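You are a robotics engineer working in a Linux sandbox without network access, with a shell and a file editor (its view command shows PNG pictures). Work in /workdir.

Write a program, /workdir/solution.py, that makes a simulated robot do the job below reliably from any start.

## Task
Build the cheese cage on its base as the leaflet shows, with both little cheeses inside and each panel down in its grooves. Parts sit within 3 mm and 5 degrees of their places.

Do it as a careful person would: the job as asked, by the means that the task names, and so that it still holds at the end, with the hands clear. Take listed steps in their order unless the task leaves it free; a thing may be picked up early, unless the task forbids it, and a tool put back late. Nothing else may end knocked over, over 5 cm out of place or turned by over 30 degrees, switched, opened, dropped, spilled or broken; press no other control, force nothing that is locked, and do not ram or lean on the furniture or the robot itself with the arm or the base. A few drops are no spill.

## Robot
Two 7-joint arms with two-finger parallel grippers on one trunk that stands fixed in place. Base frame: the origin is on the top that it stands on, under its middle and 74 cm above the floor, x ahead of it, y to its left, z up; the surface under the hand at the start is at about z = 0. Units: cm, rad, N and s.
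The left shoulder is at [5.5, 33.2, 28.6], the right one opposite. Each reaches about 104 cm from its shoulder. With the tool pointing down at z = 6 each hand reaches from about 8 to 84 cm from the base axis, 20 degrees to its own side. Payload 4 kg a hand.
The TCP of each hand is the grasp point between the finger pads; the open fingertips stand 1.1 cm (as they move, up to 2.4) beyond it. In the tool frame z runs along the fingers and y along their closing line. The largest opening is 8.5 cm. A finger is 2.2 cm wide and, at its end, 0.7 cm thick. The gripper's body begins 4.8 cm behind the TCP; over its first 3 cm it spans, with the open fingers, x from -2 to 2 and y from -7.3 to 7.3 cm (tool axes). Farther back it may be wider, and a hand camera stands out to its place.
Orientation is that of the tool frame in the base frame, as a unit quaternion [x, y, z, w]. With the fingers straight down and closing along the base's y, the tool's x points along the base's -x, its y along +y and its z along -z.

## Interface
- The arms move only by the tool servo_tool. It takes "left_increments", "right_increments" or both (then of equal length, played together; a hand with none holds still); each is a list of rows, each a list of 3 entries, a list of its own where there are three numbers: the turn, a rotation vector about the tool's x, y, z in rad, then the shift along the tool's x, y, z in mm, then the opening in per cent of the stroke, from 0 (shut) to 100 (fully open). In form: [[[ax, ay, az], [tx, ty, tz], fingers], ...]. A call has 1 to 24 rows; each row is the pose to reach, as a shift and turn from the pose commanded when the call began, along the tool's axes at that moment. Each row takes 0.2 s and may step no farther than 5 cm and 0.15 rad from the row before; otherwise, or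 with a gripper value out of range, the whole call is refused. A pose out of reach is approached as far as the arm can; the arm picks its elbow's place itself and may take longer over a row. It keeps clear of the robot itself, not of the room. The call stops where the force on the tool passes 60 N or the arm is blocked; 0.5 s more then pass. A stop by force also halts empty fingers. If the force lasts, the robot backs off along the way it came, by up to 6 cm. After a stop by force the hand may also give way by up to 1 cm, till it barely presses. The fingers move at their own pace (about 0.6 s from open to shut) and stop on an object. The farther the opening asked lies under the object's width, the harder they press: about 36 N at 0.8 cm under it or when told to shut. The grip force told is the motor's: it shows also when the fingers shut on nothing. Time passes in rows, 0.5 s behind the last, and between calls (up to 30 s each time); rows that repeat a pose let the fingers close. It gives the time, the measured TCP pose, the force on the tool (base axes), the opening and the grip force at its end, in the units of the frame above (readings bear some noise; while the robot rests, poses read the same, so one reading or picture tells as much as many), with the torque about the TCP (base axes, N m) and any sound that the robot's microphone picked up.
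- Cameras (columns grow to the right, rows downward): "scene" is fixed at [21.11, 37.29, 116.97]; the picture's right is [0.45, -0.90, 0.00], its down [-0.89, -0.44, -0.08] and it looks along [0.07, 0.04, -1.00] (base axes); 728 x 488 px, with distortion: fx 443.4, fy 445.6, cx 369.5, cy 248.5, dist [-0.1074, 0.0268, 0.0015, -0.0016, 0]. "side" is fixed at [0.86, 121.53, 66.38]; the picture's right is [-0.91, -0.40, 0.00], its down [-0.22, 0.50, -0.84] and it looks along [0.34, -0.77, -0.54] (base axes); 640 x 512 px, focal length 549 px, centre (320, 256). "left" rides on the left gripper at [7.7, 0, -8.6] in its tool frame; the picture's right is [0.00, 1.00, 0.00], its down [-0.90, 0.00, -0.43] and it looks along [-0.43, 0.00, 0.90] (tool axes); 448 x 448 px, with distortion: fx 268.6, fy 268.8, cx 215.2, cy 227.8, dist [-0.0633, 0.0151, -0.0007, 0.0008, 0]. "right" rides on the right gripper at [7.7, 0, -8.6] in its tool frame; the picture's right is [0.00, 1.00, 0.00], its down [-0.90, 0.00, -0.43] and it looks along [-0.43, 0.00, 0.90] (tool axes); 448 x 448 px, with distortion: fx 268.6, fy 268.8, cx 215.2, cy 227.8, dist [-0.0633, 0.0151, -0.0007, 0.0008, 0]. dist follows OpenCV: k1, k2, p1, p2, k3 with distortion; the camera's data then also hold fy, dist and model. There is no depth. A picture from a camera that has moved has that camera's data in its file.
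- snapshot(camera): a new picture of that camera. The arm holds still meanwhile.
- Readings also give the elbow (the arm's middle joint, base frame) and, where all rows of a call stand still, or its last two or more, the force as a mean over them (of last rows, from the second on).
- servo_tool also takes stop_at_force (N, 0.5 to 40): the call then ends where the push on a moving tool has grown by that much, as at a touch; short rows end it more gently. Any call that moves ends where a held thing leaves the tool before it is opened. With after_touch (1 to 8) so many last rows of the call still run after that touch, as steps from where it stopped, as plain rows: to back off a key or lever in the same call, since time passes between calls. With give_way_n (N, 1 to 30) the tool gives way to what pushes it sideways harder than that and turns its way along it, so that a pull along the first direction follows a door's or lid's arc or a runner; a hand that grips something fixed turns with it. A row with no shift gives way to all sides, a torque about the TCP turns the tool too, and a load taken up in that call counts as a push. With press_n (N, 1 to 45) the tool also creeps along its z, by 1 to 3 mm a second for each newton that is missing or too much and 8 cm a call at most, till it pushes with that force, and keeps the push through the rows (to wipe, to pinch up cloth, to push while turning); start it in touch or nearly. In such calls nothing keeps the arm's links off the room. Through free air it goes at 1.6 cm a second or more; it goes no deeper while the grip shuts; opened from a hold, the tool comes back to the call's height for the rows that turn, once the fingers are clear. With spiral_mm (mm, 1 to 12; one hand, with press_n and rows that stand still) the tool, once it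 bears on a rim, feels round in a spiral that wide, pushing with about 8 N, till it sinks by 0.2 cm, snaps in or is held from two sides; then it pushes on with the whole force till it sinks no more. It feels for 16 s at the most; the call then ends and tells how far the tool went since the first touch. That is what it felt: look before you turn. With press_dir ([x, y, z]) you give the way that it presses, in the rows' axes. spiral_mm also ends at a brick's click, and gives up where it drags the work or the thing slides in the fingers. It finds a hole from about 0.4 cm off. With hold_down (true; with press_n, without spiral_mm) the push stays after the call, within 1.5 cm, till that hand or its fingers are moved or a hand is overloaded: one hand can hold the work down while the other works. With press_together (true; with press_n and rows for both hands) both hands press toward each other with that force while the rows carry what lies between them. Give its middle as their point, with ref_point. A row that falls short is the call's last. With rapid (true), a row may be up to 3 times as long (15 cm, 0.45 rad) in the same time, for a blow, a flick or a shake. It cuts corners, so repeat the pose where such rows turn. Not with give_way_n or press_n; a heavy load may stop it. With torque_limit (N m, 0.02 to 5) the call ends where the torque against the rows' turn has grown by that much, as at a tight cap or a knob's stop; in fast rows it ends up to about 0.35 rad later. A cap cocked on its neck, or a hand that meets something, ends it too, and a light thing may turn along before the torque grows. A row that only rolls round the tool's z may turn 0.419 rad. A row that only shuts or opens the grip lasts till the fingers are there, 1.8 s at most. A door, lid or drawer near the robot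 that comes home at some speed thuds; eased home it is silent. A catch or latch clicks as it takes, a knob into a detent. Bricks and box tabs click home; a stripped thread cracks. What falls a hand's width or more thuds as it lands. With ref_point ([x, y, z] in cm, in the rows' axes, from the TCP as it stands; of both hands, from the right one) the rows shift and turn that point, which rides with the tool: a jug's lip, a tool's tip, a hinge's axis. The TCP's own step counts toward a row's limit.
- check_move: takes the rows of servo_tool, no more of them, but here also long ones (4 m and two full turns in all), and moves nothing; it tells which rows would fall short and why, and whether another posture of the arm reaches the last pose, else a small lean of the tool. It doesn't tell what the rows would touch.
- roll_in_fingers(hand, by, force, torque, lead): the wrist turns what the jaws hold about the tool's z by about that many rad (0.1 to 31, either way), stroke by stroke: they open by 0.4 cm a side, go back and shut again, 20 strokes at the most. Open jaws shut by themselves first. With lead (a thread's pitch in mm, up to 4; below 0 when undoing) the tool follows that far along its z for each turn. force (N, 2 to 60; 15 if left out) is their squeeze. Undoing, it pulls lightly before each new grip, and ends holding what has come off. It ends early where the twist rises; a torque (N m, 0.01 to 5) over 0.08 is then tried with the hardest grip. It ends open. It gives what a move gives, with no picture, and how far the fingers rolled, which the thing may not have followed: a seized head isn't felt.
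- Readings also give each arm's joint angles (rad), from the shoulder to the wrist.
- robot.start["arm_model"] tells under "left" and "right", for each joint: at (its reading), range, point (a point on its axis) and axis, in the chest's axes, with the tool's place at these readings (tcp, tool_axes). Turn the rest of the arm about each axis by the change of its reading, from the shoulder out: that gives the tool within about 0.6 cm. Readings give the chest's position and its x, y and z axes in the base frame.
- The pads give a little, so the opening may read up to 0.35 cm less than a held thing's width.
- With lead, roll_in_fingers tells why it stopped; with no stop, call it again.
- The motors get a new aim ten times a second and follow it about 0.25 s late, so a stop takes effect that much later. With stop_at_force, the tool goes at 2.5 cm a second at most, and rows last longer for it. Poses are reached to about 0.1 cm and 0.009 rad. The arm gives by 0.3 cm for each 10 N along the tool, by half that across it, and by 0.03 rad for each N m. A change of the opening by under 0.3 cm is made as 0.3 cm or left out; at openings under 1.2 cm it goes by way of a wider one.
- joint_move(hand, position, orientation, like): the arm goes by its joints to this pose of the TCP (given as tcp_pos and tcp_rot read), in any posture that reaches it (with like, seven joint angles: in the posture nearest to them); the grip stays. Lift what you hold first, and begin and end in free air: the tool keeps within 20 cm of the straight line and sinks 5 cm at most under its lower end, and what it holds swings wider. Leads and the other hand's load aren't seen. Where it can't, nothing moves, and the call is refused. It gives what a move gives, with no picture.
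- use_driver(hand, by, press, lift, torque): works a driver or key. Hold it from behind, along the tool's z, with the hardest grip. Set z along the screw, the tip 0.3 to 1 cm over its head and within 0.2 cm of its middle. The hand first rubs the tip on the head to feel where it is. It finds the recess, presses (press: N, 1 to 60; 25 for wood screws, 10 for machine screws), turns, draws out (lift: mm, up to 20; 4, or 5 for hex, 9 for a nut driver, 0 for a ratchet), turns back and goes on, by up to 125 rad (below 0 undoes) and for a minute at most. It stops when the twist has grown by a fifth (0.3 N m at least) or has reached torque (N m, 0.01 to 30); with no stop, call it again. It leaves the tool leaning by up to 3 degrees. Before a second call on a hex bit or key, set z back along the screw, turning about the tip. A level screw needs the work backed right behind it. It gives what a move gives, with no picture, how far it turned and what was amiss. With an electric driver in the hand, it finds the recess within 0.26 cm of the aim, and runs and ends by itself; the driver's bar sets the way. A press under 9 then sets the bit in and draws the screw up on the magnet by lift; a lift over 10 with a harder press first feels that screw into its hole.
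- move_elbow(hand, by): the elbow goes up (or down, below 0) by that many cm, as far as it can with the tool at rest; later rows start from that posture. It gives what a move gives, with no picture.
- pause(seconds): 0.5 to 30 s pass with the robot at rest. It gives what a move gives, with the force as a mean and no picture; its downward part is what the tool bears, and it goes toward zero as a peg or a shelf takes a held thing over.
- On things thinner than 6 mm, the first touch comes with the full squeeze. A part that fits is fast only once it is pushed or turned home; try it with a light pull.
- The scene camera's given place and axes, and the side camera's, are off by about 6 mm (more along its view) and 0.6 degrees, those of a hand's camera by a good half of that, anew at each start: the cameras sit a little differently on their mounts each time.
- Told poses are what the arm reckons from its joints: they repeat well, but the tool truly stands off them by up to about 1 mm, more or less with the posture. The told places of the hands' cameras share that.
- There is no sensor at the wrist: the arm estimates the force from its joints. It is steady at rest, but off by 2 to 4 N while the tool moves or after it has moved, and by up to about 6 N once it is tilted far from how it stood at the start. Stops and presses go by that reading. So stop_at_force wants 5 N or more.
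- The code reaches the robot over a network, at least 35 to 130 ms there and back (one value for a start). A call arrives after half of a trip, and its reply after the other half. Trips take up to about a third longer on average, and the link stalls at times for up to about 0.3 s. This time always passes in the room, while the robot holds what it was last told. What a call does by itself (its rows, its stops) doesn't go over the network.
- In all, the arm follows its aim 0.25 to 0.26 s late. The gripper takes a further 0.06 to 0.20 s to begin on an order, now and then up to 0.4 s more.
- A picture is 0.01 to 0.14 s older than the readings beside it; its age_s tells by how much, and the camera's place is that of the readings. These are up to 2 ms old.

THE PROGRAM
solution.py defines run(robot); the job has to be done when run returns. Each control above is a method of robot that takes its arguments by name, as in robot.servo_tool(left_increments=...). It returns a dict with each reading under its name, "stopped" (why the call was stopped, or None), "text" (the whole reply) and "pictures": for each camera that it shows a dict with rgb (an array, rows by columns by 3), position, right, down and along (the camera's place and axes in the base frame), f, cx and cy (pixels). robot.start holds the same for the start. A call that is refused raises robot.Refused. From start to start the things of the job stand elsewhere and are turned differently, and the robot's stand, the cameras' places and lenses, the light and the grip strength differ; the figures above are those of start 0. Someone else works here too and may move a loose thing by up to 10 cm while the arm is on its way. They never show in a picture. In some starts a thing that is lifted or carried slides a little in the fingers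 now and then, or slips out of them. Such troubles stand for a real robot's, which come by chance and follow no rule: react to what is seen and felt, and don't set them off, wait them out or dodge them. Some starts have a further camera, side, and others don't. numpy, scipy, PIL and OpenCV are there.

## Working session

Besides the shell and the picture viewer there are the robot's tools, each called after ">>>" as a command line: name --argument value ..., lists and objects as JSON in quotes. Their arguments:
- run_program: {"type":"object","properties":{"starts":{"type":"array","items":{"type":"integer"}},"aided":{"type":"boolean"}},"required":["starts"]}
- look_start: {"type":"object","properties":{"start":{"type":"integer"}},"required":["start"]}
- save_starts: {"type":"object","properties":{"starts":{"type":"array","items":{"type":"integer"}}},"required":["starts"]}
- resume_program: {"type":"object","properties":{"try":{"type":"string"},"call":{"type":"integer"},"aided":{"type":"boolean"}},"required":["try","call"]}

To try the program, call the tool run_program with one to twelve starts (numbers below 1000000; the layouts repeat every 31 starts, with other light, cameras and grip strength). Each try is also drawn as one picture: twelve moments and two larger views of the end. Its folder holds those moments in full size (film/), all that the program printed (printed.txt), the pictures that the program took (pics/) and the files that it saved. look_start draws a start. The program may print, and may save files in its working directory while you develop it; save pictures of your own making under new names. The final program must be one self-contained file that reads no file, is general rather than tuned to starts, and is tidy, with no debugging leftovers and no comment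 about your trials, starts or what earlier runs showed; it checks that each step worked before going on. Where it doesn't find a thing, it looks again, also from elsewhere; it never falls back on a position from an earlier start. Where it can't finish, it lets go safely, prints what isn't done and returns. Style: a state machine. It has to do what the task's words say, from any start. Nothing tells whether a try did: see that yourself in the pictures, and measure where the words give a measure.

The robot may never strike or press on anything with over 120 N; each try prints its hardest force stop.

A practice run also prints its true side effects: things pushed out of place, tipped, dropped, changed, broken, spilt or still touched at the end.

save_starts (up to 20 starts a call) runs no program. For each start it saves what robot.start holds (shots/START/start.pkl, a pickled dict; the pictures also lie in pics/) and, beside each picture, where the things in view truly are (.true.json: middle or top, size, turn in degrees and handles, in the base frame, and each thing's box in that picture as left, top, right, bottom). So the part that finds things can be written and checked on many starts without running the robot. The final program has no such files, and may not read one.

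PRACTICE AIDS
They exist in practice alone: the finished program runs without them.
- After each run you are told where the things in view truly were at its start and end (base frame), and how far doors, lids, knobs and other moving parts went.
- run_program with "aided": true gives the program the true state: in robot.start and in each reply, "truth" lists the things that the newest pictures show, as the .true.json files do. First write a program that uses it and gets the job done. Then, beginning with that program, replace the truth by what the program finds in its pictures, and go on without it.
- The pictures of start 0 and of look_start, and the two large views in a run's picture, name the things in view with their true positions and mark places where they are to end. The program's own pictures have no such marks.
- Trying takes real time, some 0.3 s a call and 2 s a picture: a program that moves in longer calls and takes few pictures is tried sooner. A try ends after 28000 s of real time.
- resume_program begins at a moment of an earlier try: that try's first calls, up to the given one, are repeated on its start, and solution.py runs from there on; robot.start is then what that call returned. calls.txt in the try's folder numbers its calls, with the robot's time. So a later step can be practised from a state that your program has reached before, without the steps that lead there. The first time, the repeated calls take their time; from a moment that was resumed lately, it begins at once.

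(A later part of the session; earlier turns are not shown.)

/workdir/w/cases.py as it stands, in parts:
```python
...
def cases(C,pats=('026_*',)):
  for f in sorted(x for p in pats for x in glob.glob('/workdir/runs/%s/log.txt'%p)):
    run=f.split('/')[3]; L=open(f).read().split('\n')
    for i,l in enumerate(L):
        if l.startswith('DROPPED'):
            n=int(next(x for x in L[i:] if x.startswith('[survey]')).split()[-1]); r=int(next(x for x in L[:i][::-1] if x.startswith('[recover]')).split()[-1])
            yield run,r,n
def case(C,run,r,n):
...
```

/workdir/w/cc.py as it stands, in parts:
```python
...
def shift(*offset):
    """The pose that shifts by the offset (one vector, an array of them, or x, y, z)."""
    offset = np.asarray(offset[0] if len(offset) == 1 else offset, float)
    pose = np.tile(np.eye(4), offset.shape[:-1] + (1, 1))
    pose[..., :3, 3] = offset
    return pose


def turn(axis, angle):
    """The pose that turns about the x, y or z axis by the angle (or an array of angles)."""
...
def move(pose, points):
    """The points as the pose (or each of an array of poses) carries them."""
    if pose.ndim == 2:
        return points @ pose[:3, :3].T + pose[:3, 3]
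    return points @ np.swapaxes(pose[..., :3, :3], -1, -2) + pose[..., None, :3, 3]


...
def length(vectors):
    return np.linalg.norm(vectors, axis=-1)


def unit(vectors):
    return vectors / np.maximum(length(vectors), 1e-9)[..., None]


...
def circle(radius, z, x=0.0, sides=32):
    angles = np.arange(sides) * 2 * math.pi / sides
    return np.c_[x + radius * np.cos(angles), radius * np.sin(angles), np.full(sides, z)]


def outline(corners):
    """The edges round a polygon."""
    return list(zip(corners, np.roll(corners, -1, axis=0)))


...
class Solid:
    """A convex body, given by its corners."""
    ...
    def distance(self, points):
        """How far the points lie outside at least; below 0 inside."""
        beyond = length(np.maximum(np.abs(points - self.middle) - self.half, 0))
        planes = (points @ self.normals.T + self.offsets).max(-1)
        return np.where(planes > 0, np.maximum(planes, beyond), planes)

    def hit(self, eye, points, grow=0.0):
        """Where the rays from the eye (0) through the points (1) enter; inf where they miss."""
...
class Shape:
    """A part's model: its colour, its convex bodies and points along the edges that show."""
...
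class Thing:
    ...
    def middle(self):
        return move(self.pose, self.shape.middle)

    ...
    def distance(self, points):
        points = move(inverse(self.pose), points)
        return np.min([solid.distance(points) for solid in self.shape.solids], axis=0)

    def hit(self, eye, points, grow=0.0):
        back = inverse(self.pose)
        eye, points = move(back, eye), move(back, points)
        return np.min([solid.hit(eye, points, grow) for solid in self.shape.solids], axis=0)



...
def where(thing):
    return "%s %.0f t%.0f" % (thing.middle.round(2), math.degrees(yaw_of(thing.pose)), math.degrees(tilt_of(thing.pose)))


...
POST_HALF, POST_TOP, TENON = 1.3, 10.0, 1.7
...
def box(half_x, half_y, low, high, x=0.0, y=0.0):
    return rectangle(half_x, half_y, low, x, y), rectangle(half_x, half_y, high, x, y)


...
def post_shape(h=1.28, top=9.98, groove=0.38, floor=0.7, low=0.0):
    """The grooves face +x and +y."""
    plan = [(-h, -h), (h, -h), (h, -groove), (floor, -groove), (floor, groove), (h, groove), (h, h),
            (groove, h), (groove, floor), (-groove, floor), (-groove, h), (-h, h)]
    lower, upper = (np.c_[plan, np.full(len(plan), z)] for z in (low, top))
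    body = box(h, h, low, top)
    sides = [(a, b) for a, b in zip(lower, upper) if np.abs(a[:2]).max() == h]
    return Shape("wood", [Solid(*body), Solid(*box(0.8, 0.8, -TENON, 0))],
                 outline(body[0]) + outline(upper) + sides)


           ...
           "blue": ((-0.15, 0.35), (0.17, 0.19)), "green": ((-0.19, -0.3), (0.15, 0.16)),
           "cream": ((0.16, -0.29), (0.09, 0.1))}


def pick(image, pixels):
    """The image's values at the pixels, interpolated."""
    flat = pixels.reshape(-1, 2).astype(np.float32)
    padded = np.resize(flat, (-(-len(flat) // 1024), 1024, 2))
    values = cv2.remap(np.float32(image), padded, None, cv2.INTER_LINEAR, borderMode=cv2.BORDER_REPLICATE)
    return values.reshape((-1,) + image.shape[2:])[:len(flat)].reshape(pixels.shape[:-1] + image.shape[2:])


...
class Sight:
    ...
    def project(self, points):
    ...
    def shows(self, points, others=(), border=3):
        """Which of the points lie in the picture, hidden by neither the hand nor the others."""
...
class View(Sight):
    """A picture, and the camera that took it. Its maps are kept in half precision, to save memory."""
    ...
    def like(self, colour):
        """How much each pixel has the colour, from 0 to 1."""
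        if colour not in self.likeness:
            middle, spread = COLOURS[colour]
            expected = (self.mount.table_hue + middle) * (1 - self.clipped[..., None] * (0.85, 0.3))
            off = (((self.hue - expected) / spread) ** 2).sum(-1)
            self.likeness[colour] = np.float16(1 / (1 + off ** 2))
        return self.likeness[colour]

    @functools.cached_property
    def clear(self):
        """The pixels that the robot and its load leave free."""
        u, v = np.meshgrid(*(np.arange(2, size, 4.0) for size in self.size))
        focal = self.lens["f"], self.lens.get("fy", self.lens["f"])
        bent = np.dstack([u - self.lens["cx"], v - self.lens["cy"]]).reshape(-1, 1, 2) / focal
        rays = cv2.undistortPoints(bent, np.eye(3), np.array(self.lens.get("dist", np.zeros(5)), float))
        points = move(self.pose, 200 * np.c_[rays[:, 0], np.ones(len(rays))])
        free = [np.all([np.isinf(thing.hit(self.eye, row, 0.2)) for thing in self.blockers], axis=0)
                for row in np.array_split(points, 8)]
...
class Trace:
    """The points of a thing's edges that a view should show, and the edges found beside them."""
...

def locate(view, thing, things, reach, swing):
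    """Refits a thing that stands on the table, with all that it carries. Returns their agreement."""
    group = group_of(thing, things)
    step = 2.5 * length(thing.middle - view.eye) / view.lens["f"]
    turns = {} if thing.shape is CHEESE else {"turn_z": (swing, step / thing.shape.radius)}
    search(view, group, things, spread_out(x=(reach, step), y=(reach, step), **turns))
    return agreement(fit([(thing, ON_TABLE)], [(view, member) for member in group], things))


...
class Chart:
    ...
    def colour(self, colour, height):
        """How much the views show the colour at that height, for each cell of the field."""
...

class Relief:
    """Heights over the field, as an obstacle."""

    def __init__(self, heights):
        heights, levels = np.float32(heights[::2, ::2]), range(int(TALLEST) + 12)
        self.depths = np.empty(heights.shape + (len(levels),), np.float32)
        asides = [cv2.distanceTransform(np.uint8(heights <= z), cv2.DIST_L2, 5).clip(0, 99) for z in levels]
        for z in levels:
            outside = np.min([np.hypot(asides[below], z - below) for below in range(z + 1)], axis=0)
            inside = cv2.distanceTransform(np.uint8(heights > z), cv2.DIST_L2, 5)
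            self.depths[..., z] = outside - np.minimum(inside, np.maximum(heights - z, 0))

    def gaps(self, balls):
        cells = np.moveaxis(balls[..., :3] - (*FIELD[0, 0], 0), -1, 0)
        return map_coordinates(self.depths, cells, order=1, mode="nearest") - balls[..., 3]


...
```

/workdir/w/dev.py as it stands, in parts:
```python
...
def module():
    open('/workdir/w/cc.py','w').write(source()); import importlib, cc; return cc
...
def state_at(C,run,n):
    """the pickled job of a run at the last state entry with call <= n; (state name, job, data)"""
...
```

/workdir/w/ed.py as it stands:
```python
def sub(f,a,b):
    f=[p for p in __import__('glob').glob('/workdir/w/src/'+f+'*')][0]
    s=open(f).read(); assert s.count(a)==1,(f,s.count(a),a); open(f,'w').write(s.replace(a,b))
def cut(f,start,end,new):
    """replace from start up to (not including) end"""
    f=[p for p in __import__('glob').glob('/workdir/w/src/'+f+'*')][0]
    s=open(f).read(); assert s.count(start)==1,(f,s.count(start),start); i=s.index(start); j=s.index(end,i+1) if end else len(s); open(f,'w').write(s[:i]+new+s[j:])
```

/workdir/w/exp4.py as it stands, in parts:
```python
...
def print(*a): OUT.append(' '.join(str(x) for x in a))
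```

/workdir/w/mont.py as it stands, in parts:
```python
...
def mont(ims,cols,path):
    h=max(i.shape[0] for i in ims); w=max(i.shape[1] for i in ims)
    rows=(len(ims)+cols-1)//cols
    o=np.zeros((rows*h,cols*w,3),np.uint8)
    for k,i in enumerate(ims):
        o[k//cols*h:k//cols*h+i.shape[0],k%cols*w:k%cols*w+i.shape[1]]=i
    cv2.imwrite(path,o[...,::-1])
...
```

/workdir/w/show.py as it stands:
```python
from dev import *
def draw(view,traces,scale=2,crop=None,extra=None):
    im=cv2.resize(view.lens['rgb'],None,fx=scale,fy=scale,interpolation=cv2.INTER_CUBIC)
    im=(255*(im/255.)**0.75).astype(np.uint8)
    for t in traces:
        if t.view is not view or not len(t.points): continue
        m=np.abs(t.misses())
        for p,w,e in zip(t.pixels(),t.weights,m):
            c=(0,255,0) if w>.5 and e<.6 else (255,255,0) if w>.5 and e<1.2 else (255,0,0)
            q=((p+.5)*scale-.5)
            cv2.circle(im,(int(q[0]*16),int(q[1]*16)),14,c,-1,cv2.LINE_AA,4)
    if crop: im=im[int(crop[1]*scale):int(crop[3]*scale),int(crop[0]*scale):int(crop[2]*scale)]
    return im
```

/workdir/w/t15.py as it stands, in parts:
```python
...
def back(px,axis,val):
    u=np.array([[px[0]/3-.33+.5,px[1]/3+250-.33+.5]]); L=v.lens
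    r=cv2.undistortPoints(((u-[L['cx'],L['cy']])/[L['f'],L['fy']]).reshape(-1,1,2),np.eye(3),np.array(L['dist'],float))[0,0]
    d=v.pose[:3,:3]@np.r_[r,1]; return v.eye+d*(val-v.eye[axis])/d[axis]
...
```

View /workdir/w/a.png

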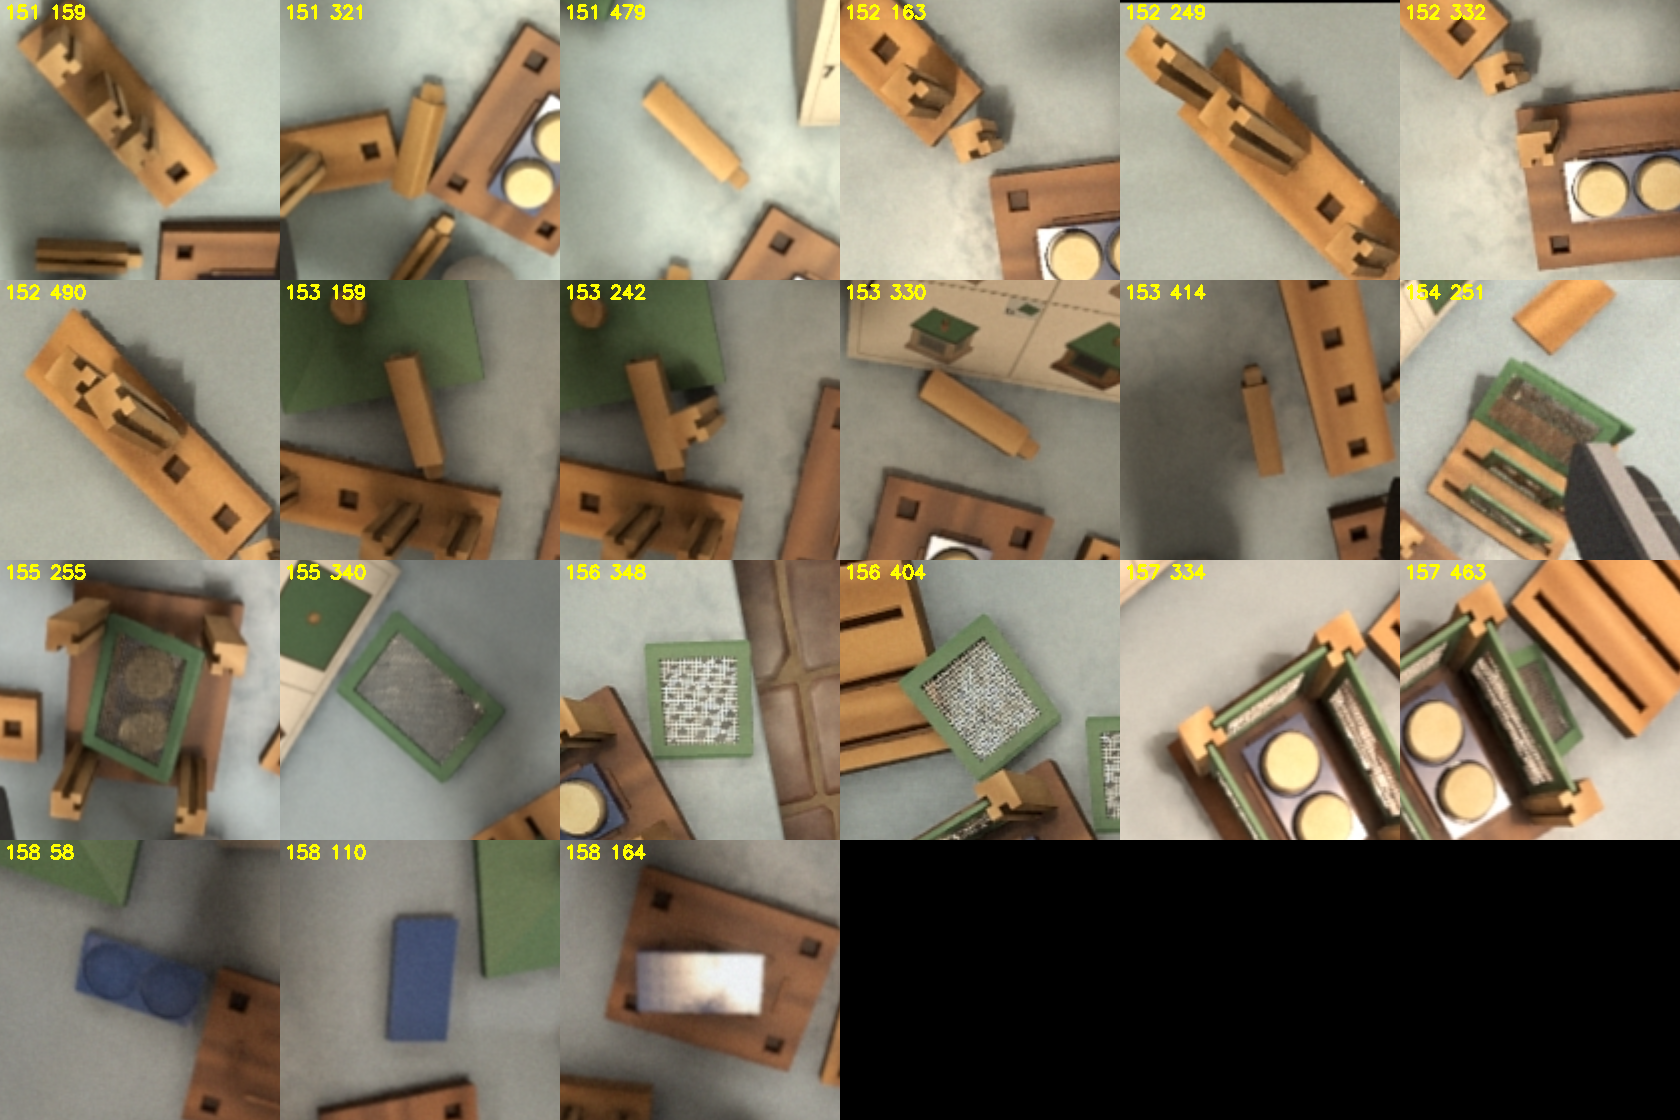

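```bash
cd /workdir/w; python3 - <<'E'
from ed import *
cut('40','''    @functools.cached_property
    def clear(self):''','''    @functools.cached_property
    def bare(self):''','''    def depths(self, things, grow=0.0):
        """For each pixel, how far off the nearest of the things would show; FAR where none does."""
        u, v = np.meshgrid(*(np.arange(1.5, size, 3.0) for size in self.size))
        focal = self.lens["f"], self.lens.get("fy", self.lens["f"])
        bent = np.dstack([u - self.lens["cx"], v - self.lens["cy"]]).reshape(-1, 1, 2) / focal
        rays = cv2.undistortPoints(bent, np.eye(3), np.array(self.lens.get("dist", np.zeros(5)), float))
        points = move(self.pose, FAR * unit(np.c_[rays[:, 0], np.ones(len(rays))]))
        hits = [np.min([np.ones(len(row))] + [thing.hit(self.eye, row, grow) for thing in things], axis=0)
                for row in np.array_split(points, 16)]
        depths = FAR * np.float32(np.concatenate(hits)).reshape(u.shape)
        return depths.repeat(3, 0).repeat(3, 1)[:self.size[1], :self.size[0]]

    @functools.cached_property
    def clear(self):
        """The pixels that the robot and its load leave free."""
        return cv2.erode(np.uint8(self.depths(self.blockers, 0.2) == FAR), np.ones((9, 9)), borderValue=0) > 0

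''')
sub('40','np.arange(1.5, size, 3.0) for size in self.size','np.arange(0, size, 3) + 1.5 for size in self.size')
sub('40','''"cream": ((0.16, -0.29), (0.09, 0.1))}
''','''"cream": ((0.16, -0.29), (0.09, 0.1))}
FAR = 256
''')
sub('20','''    return Shape("wood", [Solid(*body), Solid(*box(0.8, 0.8, -TENON, 0))],
                 outline(body[0]) + outline(upper) + sides)''','''    tenon = box(0.8, 0.8, -TENON, 0)
    return Shape("wood", [Solid(*body), Solid(*tenon)],
                 outline(body[0]) + outline(upper) + sides + outline(tenon[0]) + list(zip(*tenon)))''')
sub('50','''class Relief:''','''class Clues:
    """Where the views show a loose part's colour although nothing else accounts for that.

    backdrop: (eye, pixels that showed clutter from there before anything was moved).
    """

    def __init__(self, views, part, things, backdrop=()):
        self.part, self.things, self.maps = part, things, []
        self.random = np.random.default_rng(0)
        shape = part.shape
        core = np.maximum(np.ptp(shape.corners, axis=0) / 2 - 0.45, 0)
        self.probes = np.clip(shape.points - shape.middle, -core, core)[::len(shape.points) // 50]
        for view in views:
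            accounted = view.depths([thing for thing in things if thing.shape.colour == shape.colour], 0.3) < FAR
            for eye, clutter in backdrop:
                accounted |= clutter & (length(eye - view.eye) < 1)
            gain = view.clear * (view.like(shape.colour) * (1 - 0.65 * accounted) - 0.35)
            self.maps.append((view, np.float32(gain), view.depths(things)))

    def gain(self, points, blur):
        """How much the views together speak for the part being at each of the points."""
        total = 0
        for view, gain, depths in self.maps:
            pixels = view.project(points)
            shown = pick(depths, pixels) > length(points - view.eye) - 0.7
            sigma = blur * view.lens["f"] / length(view.eye - self.part.middle)
            total = total + shown * pick(cv2.GaussianBlur(gain, (0, 0), sigma), pixels)
        return total

    def merit(self, centred, blur):
        """How well the part suits the views, and rests on something, with its middle in each of the poses."""
        points = move(centred, self.probes)
        gaps = clearance(points, self.things)
        hovering = np.maximum(gaps.min(-1) - 0.7, 0)
        return (self.gain(points, blur) - 4 * np.maximum(-gaps, 0)).mean(-1) - 0.2 * hovering

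    def guesses(self, count):
        """Poses of the part's middle, most of them resting ones, that touch spots with its colour."""
        spots = self.part.middle * (1, 1, 0) + self.random.uniform((-32, -32, 0.3), (32, 32, 13), (20 * count, 3))
        spots = spots[np.argsort(self.gain(spots, 0.3))[-count // 40:]]
        quarters = Rotation.from_euler("ZYZ", self.random.integers(4, size=(count, 3)) * math.pi / 2)
        tilts = Rotation.from_rotvec(self.random.normal(size=(count, 3)) * self.random.choice([0, 0.4], (count, 1)))
        poses = shift(self.random.choice(spots, count)) @ turn(Z, self.random.uniform(0, 7, count))
        poses[:, :3, :3] = poses[:, :3, :3] @ (tilts * quarters).as_matrix()
        return poses @ shift(-self.random.choice(self.probes, count))

    def refine(self, centred, spreads):
        """Varies each pose at random by ever smaller amounts, keeping what suits better. The best comes first."""
        for spread in spreads:
            steps = spread * self.random.normal(size=(len(centred), 24, 6)) * self.random.random((len(centred), 24, 6))
            steps[:, 0] = 0
            varied = centred[:, None] @ shift(steps[..., :3])
            twists = Rotation.from_rotvec(steps[..., 3:].reshape(-1, 3) / self.part.shape.radius * 1.5)
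            varied[..., :3, :3] = varied[..., :3, :3] @ twists.as_matrix().reshape(-1, 24, 3, 3)
            merits = self.merit(varied, 0.1 + 0.3 * spread)
            centred = varied[np.arange(len(centred)), merits.argmax(1)]
        order = np.argsort(-merits.max(1))
        return centred[order], merits.max(1)[order]

    def hunt(self):
        """Puts the part where it suits best, near where it was last known. Tells how well."""
        centred = self.guesses(12000)
        merits = np.concatenate([self.merit(some, 0.6) for some in np.array_split(centred, 12)])
        centred, _ = self.refine(centred[np.argsort(-merits)[:60]], np.geomspace(2.5, 1, 10))
        centred, merits = self.refine(centred[:20], np.geomspace(1.2, 0.25, 20))
        self.part.local = centred[0] @ shift(-self.part.shape.middle)
        return merits[0]


class Relief:''')
sub('50','''def locate(view''','''def clearance(points, things, most=5.0):
    """Each point's distance from the table and the things, as far as that is less than the most."""
    gaps = np.minimum(points[..., 2], most)
    for thing in things:
        near = length(points - thing.middle) < thing.shape.radius + most
        if near.any():
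            gaps[near] = np.minimum(gaps[near], thing.distance(points[near]))
    return gaps


def locate(view''')
E
cat > t32.py <<'E'
from cases import *
from show import draw
import time
C=module(); ims=[]
sel=sys.argv[2:] 
for run,r,n in cases(C,(sys.argv[1]+'_*',)):
    if sel and str(n) not in sel: continue
    job,V,part,fell,T=case(C,run,r,n); V=[v for v in V if v.cam!='scene']
    _,j0,d=state_at(C,run,60); back=[]
    first=min(k for k in d['states'] if k>0); _,j0,_=state_at(C,run,first)
    for s in d['shots'][:15]:
        if s['cam']=='scene': continue
        k=s['cam']=='right'; v=C.View(s['pic'],s['poses'][k],job.room.hands[k].mount); back.append((v.eye,(v.like('table')<.5)&(v.depths(j0.things,.5)==C.FAR)))
    things=list(job.things)
    for name,(rr,p) in getattr(C,'prev',{}).items():
        if rr==run: things.append(p)
    part.carrier=None; part.local=fell
    t=time.process_time(); cl=C.Clues(V,part,things,back); t1=time.process_time(); m=cl.hunt()
    C.prev={**getattr(C,'prev',{}),(run,n):(run,part)} if part.shape is not C.BLOCK and n!=332 and n!=334 else getattr(C,'prev',{})
    print(run,n,part.name,'%.2f'%m,C.where(part),[(t['centre'],t['yaw'],t['tilt']) for t in T if np.linalg.norm(part.middle-t['centre'])<6] or T and 'MISS','cpu %.1f %.1f'%(t1-t,time.process_time()-t1),flush=True)
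    c=part.middle[None]; vs=[v for v in V if v.shows(c,border=30)[0]]
    if vs:
        v=min(vs,key=lambda v:np.linalg.norm(v.eye-c[0])); u=v.project(c)[0]
        im=cv2.warpAffine(v.lens['rgb'],np.array([[2,0,140-2*u[0]],[0,2,140-2*u[1]]]),(280,280)); cv2.putText(im,run[-3:]+' %d'%n,(4,18),0,.6,(255,255,0),2)
        for p in C.Trace(v,part,[]).pixels(): cv2.circle(im,tuple(int(round(x)) for x in (p-u)*2+140),1,(255,0,255),-1)
        ims.append(im)
mont(ims,6,'a.png')
E
python3 t32.py 026
```

```text
026_start151 159 post 1.02 [10.31 40.55  1.34] 68 t93 [([10.3, 40.4, 1.3], -111.0, 90)] cpu 4.5 5.2
026_start151 321 post 1.18 [23.57 42.99  1.47] -83 t95 [([24.4, 42.8, 2.3], 91.0, 83)] cpu 4.0 5.9
026_start151 479 post 2.56 [42.35 42.92  1.42] -34 t89 [([42.4, 42.8, 1.3], -33.0, 90)] cpu 3.8 3.0
026_start152 163 post 0.56 [12.41 74.61  5.57] 83 t173 [([12.9, 74.4, 5.9], -88.0, 0)] cpu 4.6 6.5
026_start152 249 post -0.00 [-11.07  58.12   5.82] 131 t27 MISS cpu 4.8 6.6
026_start152 332 post 0.31 [12.77 69.3   6.7 ] -163 t42 [([12.9, 74.4, 5.9], -88.0, 0), ([13.9, 68.2, 6.8], -102.0, 0)] cpu 4.9 9.1
026_start152 490 post 0.33 [13.31 68.8   7.89] -89 t138 [([12.9, 74.4, 5.9], -88.0, 0), ([13.9, 68.2, 6.8], -102.0, 0)] cpu 4.4 7.6
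026_start153 159 post 2.52 [37.16 52.11  2.56] 99 t74 [([37.2, 52.2, 2.2], 20.0, 76)] cpu 5.3 8.8
026_start153 242 post 1.50 [38.93 48.21  5.46] -54 t6 [([38.8, 48.1, 5.9], -148.0, 0), ([37.2, 52.2, 2.2], 20.0, 76)] cpu 4.6 8.3
026_start153 330 post 2.58 [49.82 31.03  1.26] -20 t93 [([49.7, 30.9, 1.3], -19.0, 90)] cpu 5.2 4.9
026_start153 414 post 1.39 [19.14 52.03  1.17] -5 t89 [([19.3, 52.0, 1.3], 174.0, 90)] cpu 4.4 5.3
026_start154 251 panel 1.41 [68.59 -6.48  6.69] -87 t36 [([68.2, -6.4, 6.4], 93.0, 34)] cpu 4.8 7.9
026_start155 255 panel 1.18 [27.97 43.24  6.54] -1 t61 [([28.0, 43.1, 6.9], -3.0, 66)] cpu 4.5 10.0
026_start155 340 panel 2.83 [49.21 18.75  0.11] -179 t91 [([49.2, 18.7, 0.3], -179.0, 90)] cpu 4.5 4.1
026_start156 348 panel 2.16 [ 51.24 -35.74   0.22] 80 t91 [([51.2, -35.8, 0.3], -100.0, 90)] cpu 4.6 6.5
026_start156 404 panel 2.16 [ 59.76 -24.09   1.52] -65 t93 [([59.8, -23.8, 1.7], 115.0, 84)] cpu 4.7 7.5
026_start157 334 panel 0.01 [48.25  1.84  7.08] 168 t3 [([45.7, 2.4, 7.6], 168.0, 0)] cpu 4.3 12.1
026_start157 463 panel 1.63 [53.27 -6.98  3.86] 78 t38 [([53.3, -6.8, 3.8], 79.0, 42)] cpu 4.8 10.5
026_start158 58 draining block 1.28 [35.73 56.87  2.46] 97 t83 [([35.5, 56.9, 0.9], -97.0, 0)] cpu 4.3 5.7
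026_start158 110 draining block 1.41 [36.36 60.73  2.51] -116 t73 [([35.8, 60.8, 0.9], 73.0, 180)] cpu 4.2 6.4
026_start158 164 draining block 0.46 [29.78 41.27  6.73] -74 t45 [([29.0, 42.1, 3.9], -81.0, 176)] cpu 3.5 5.4
```

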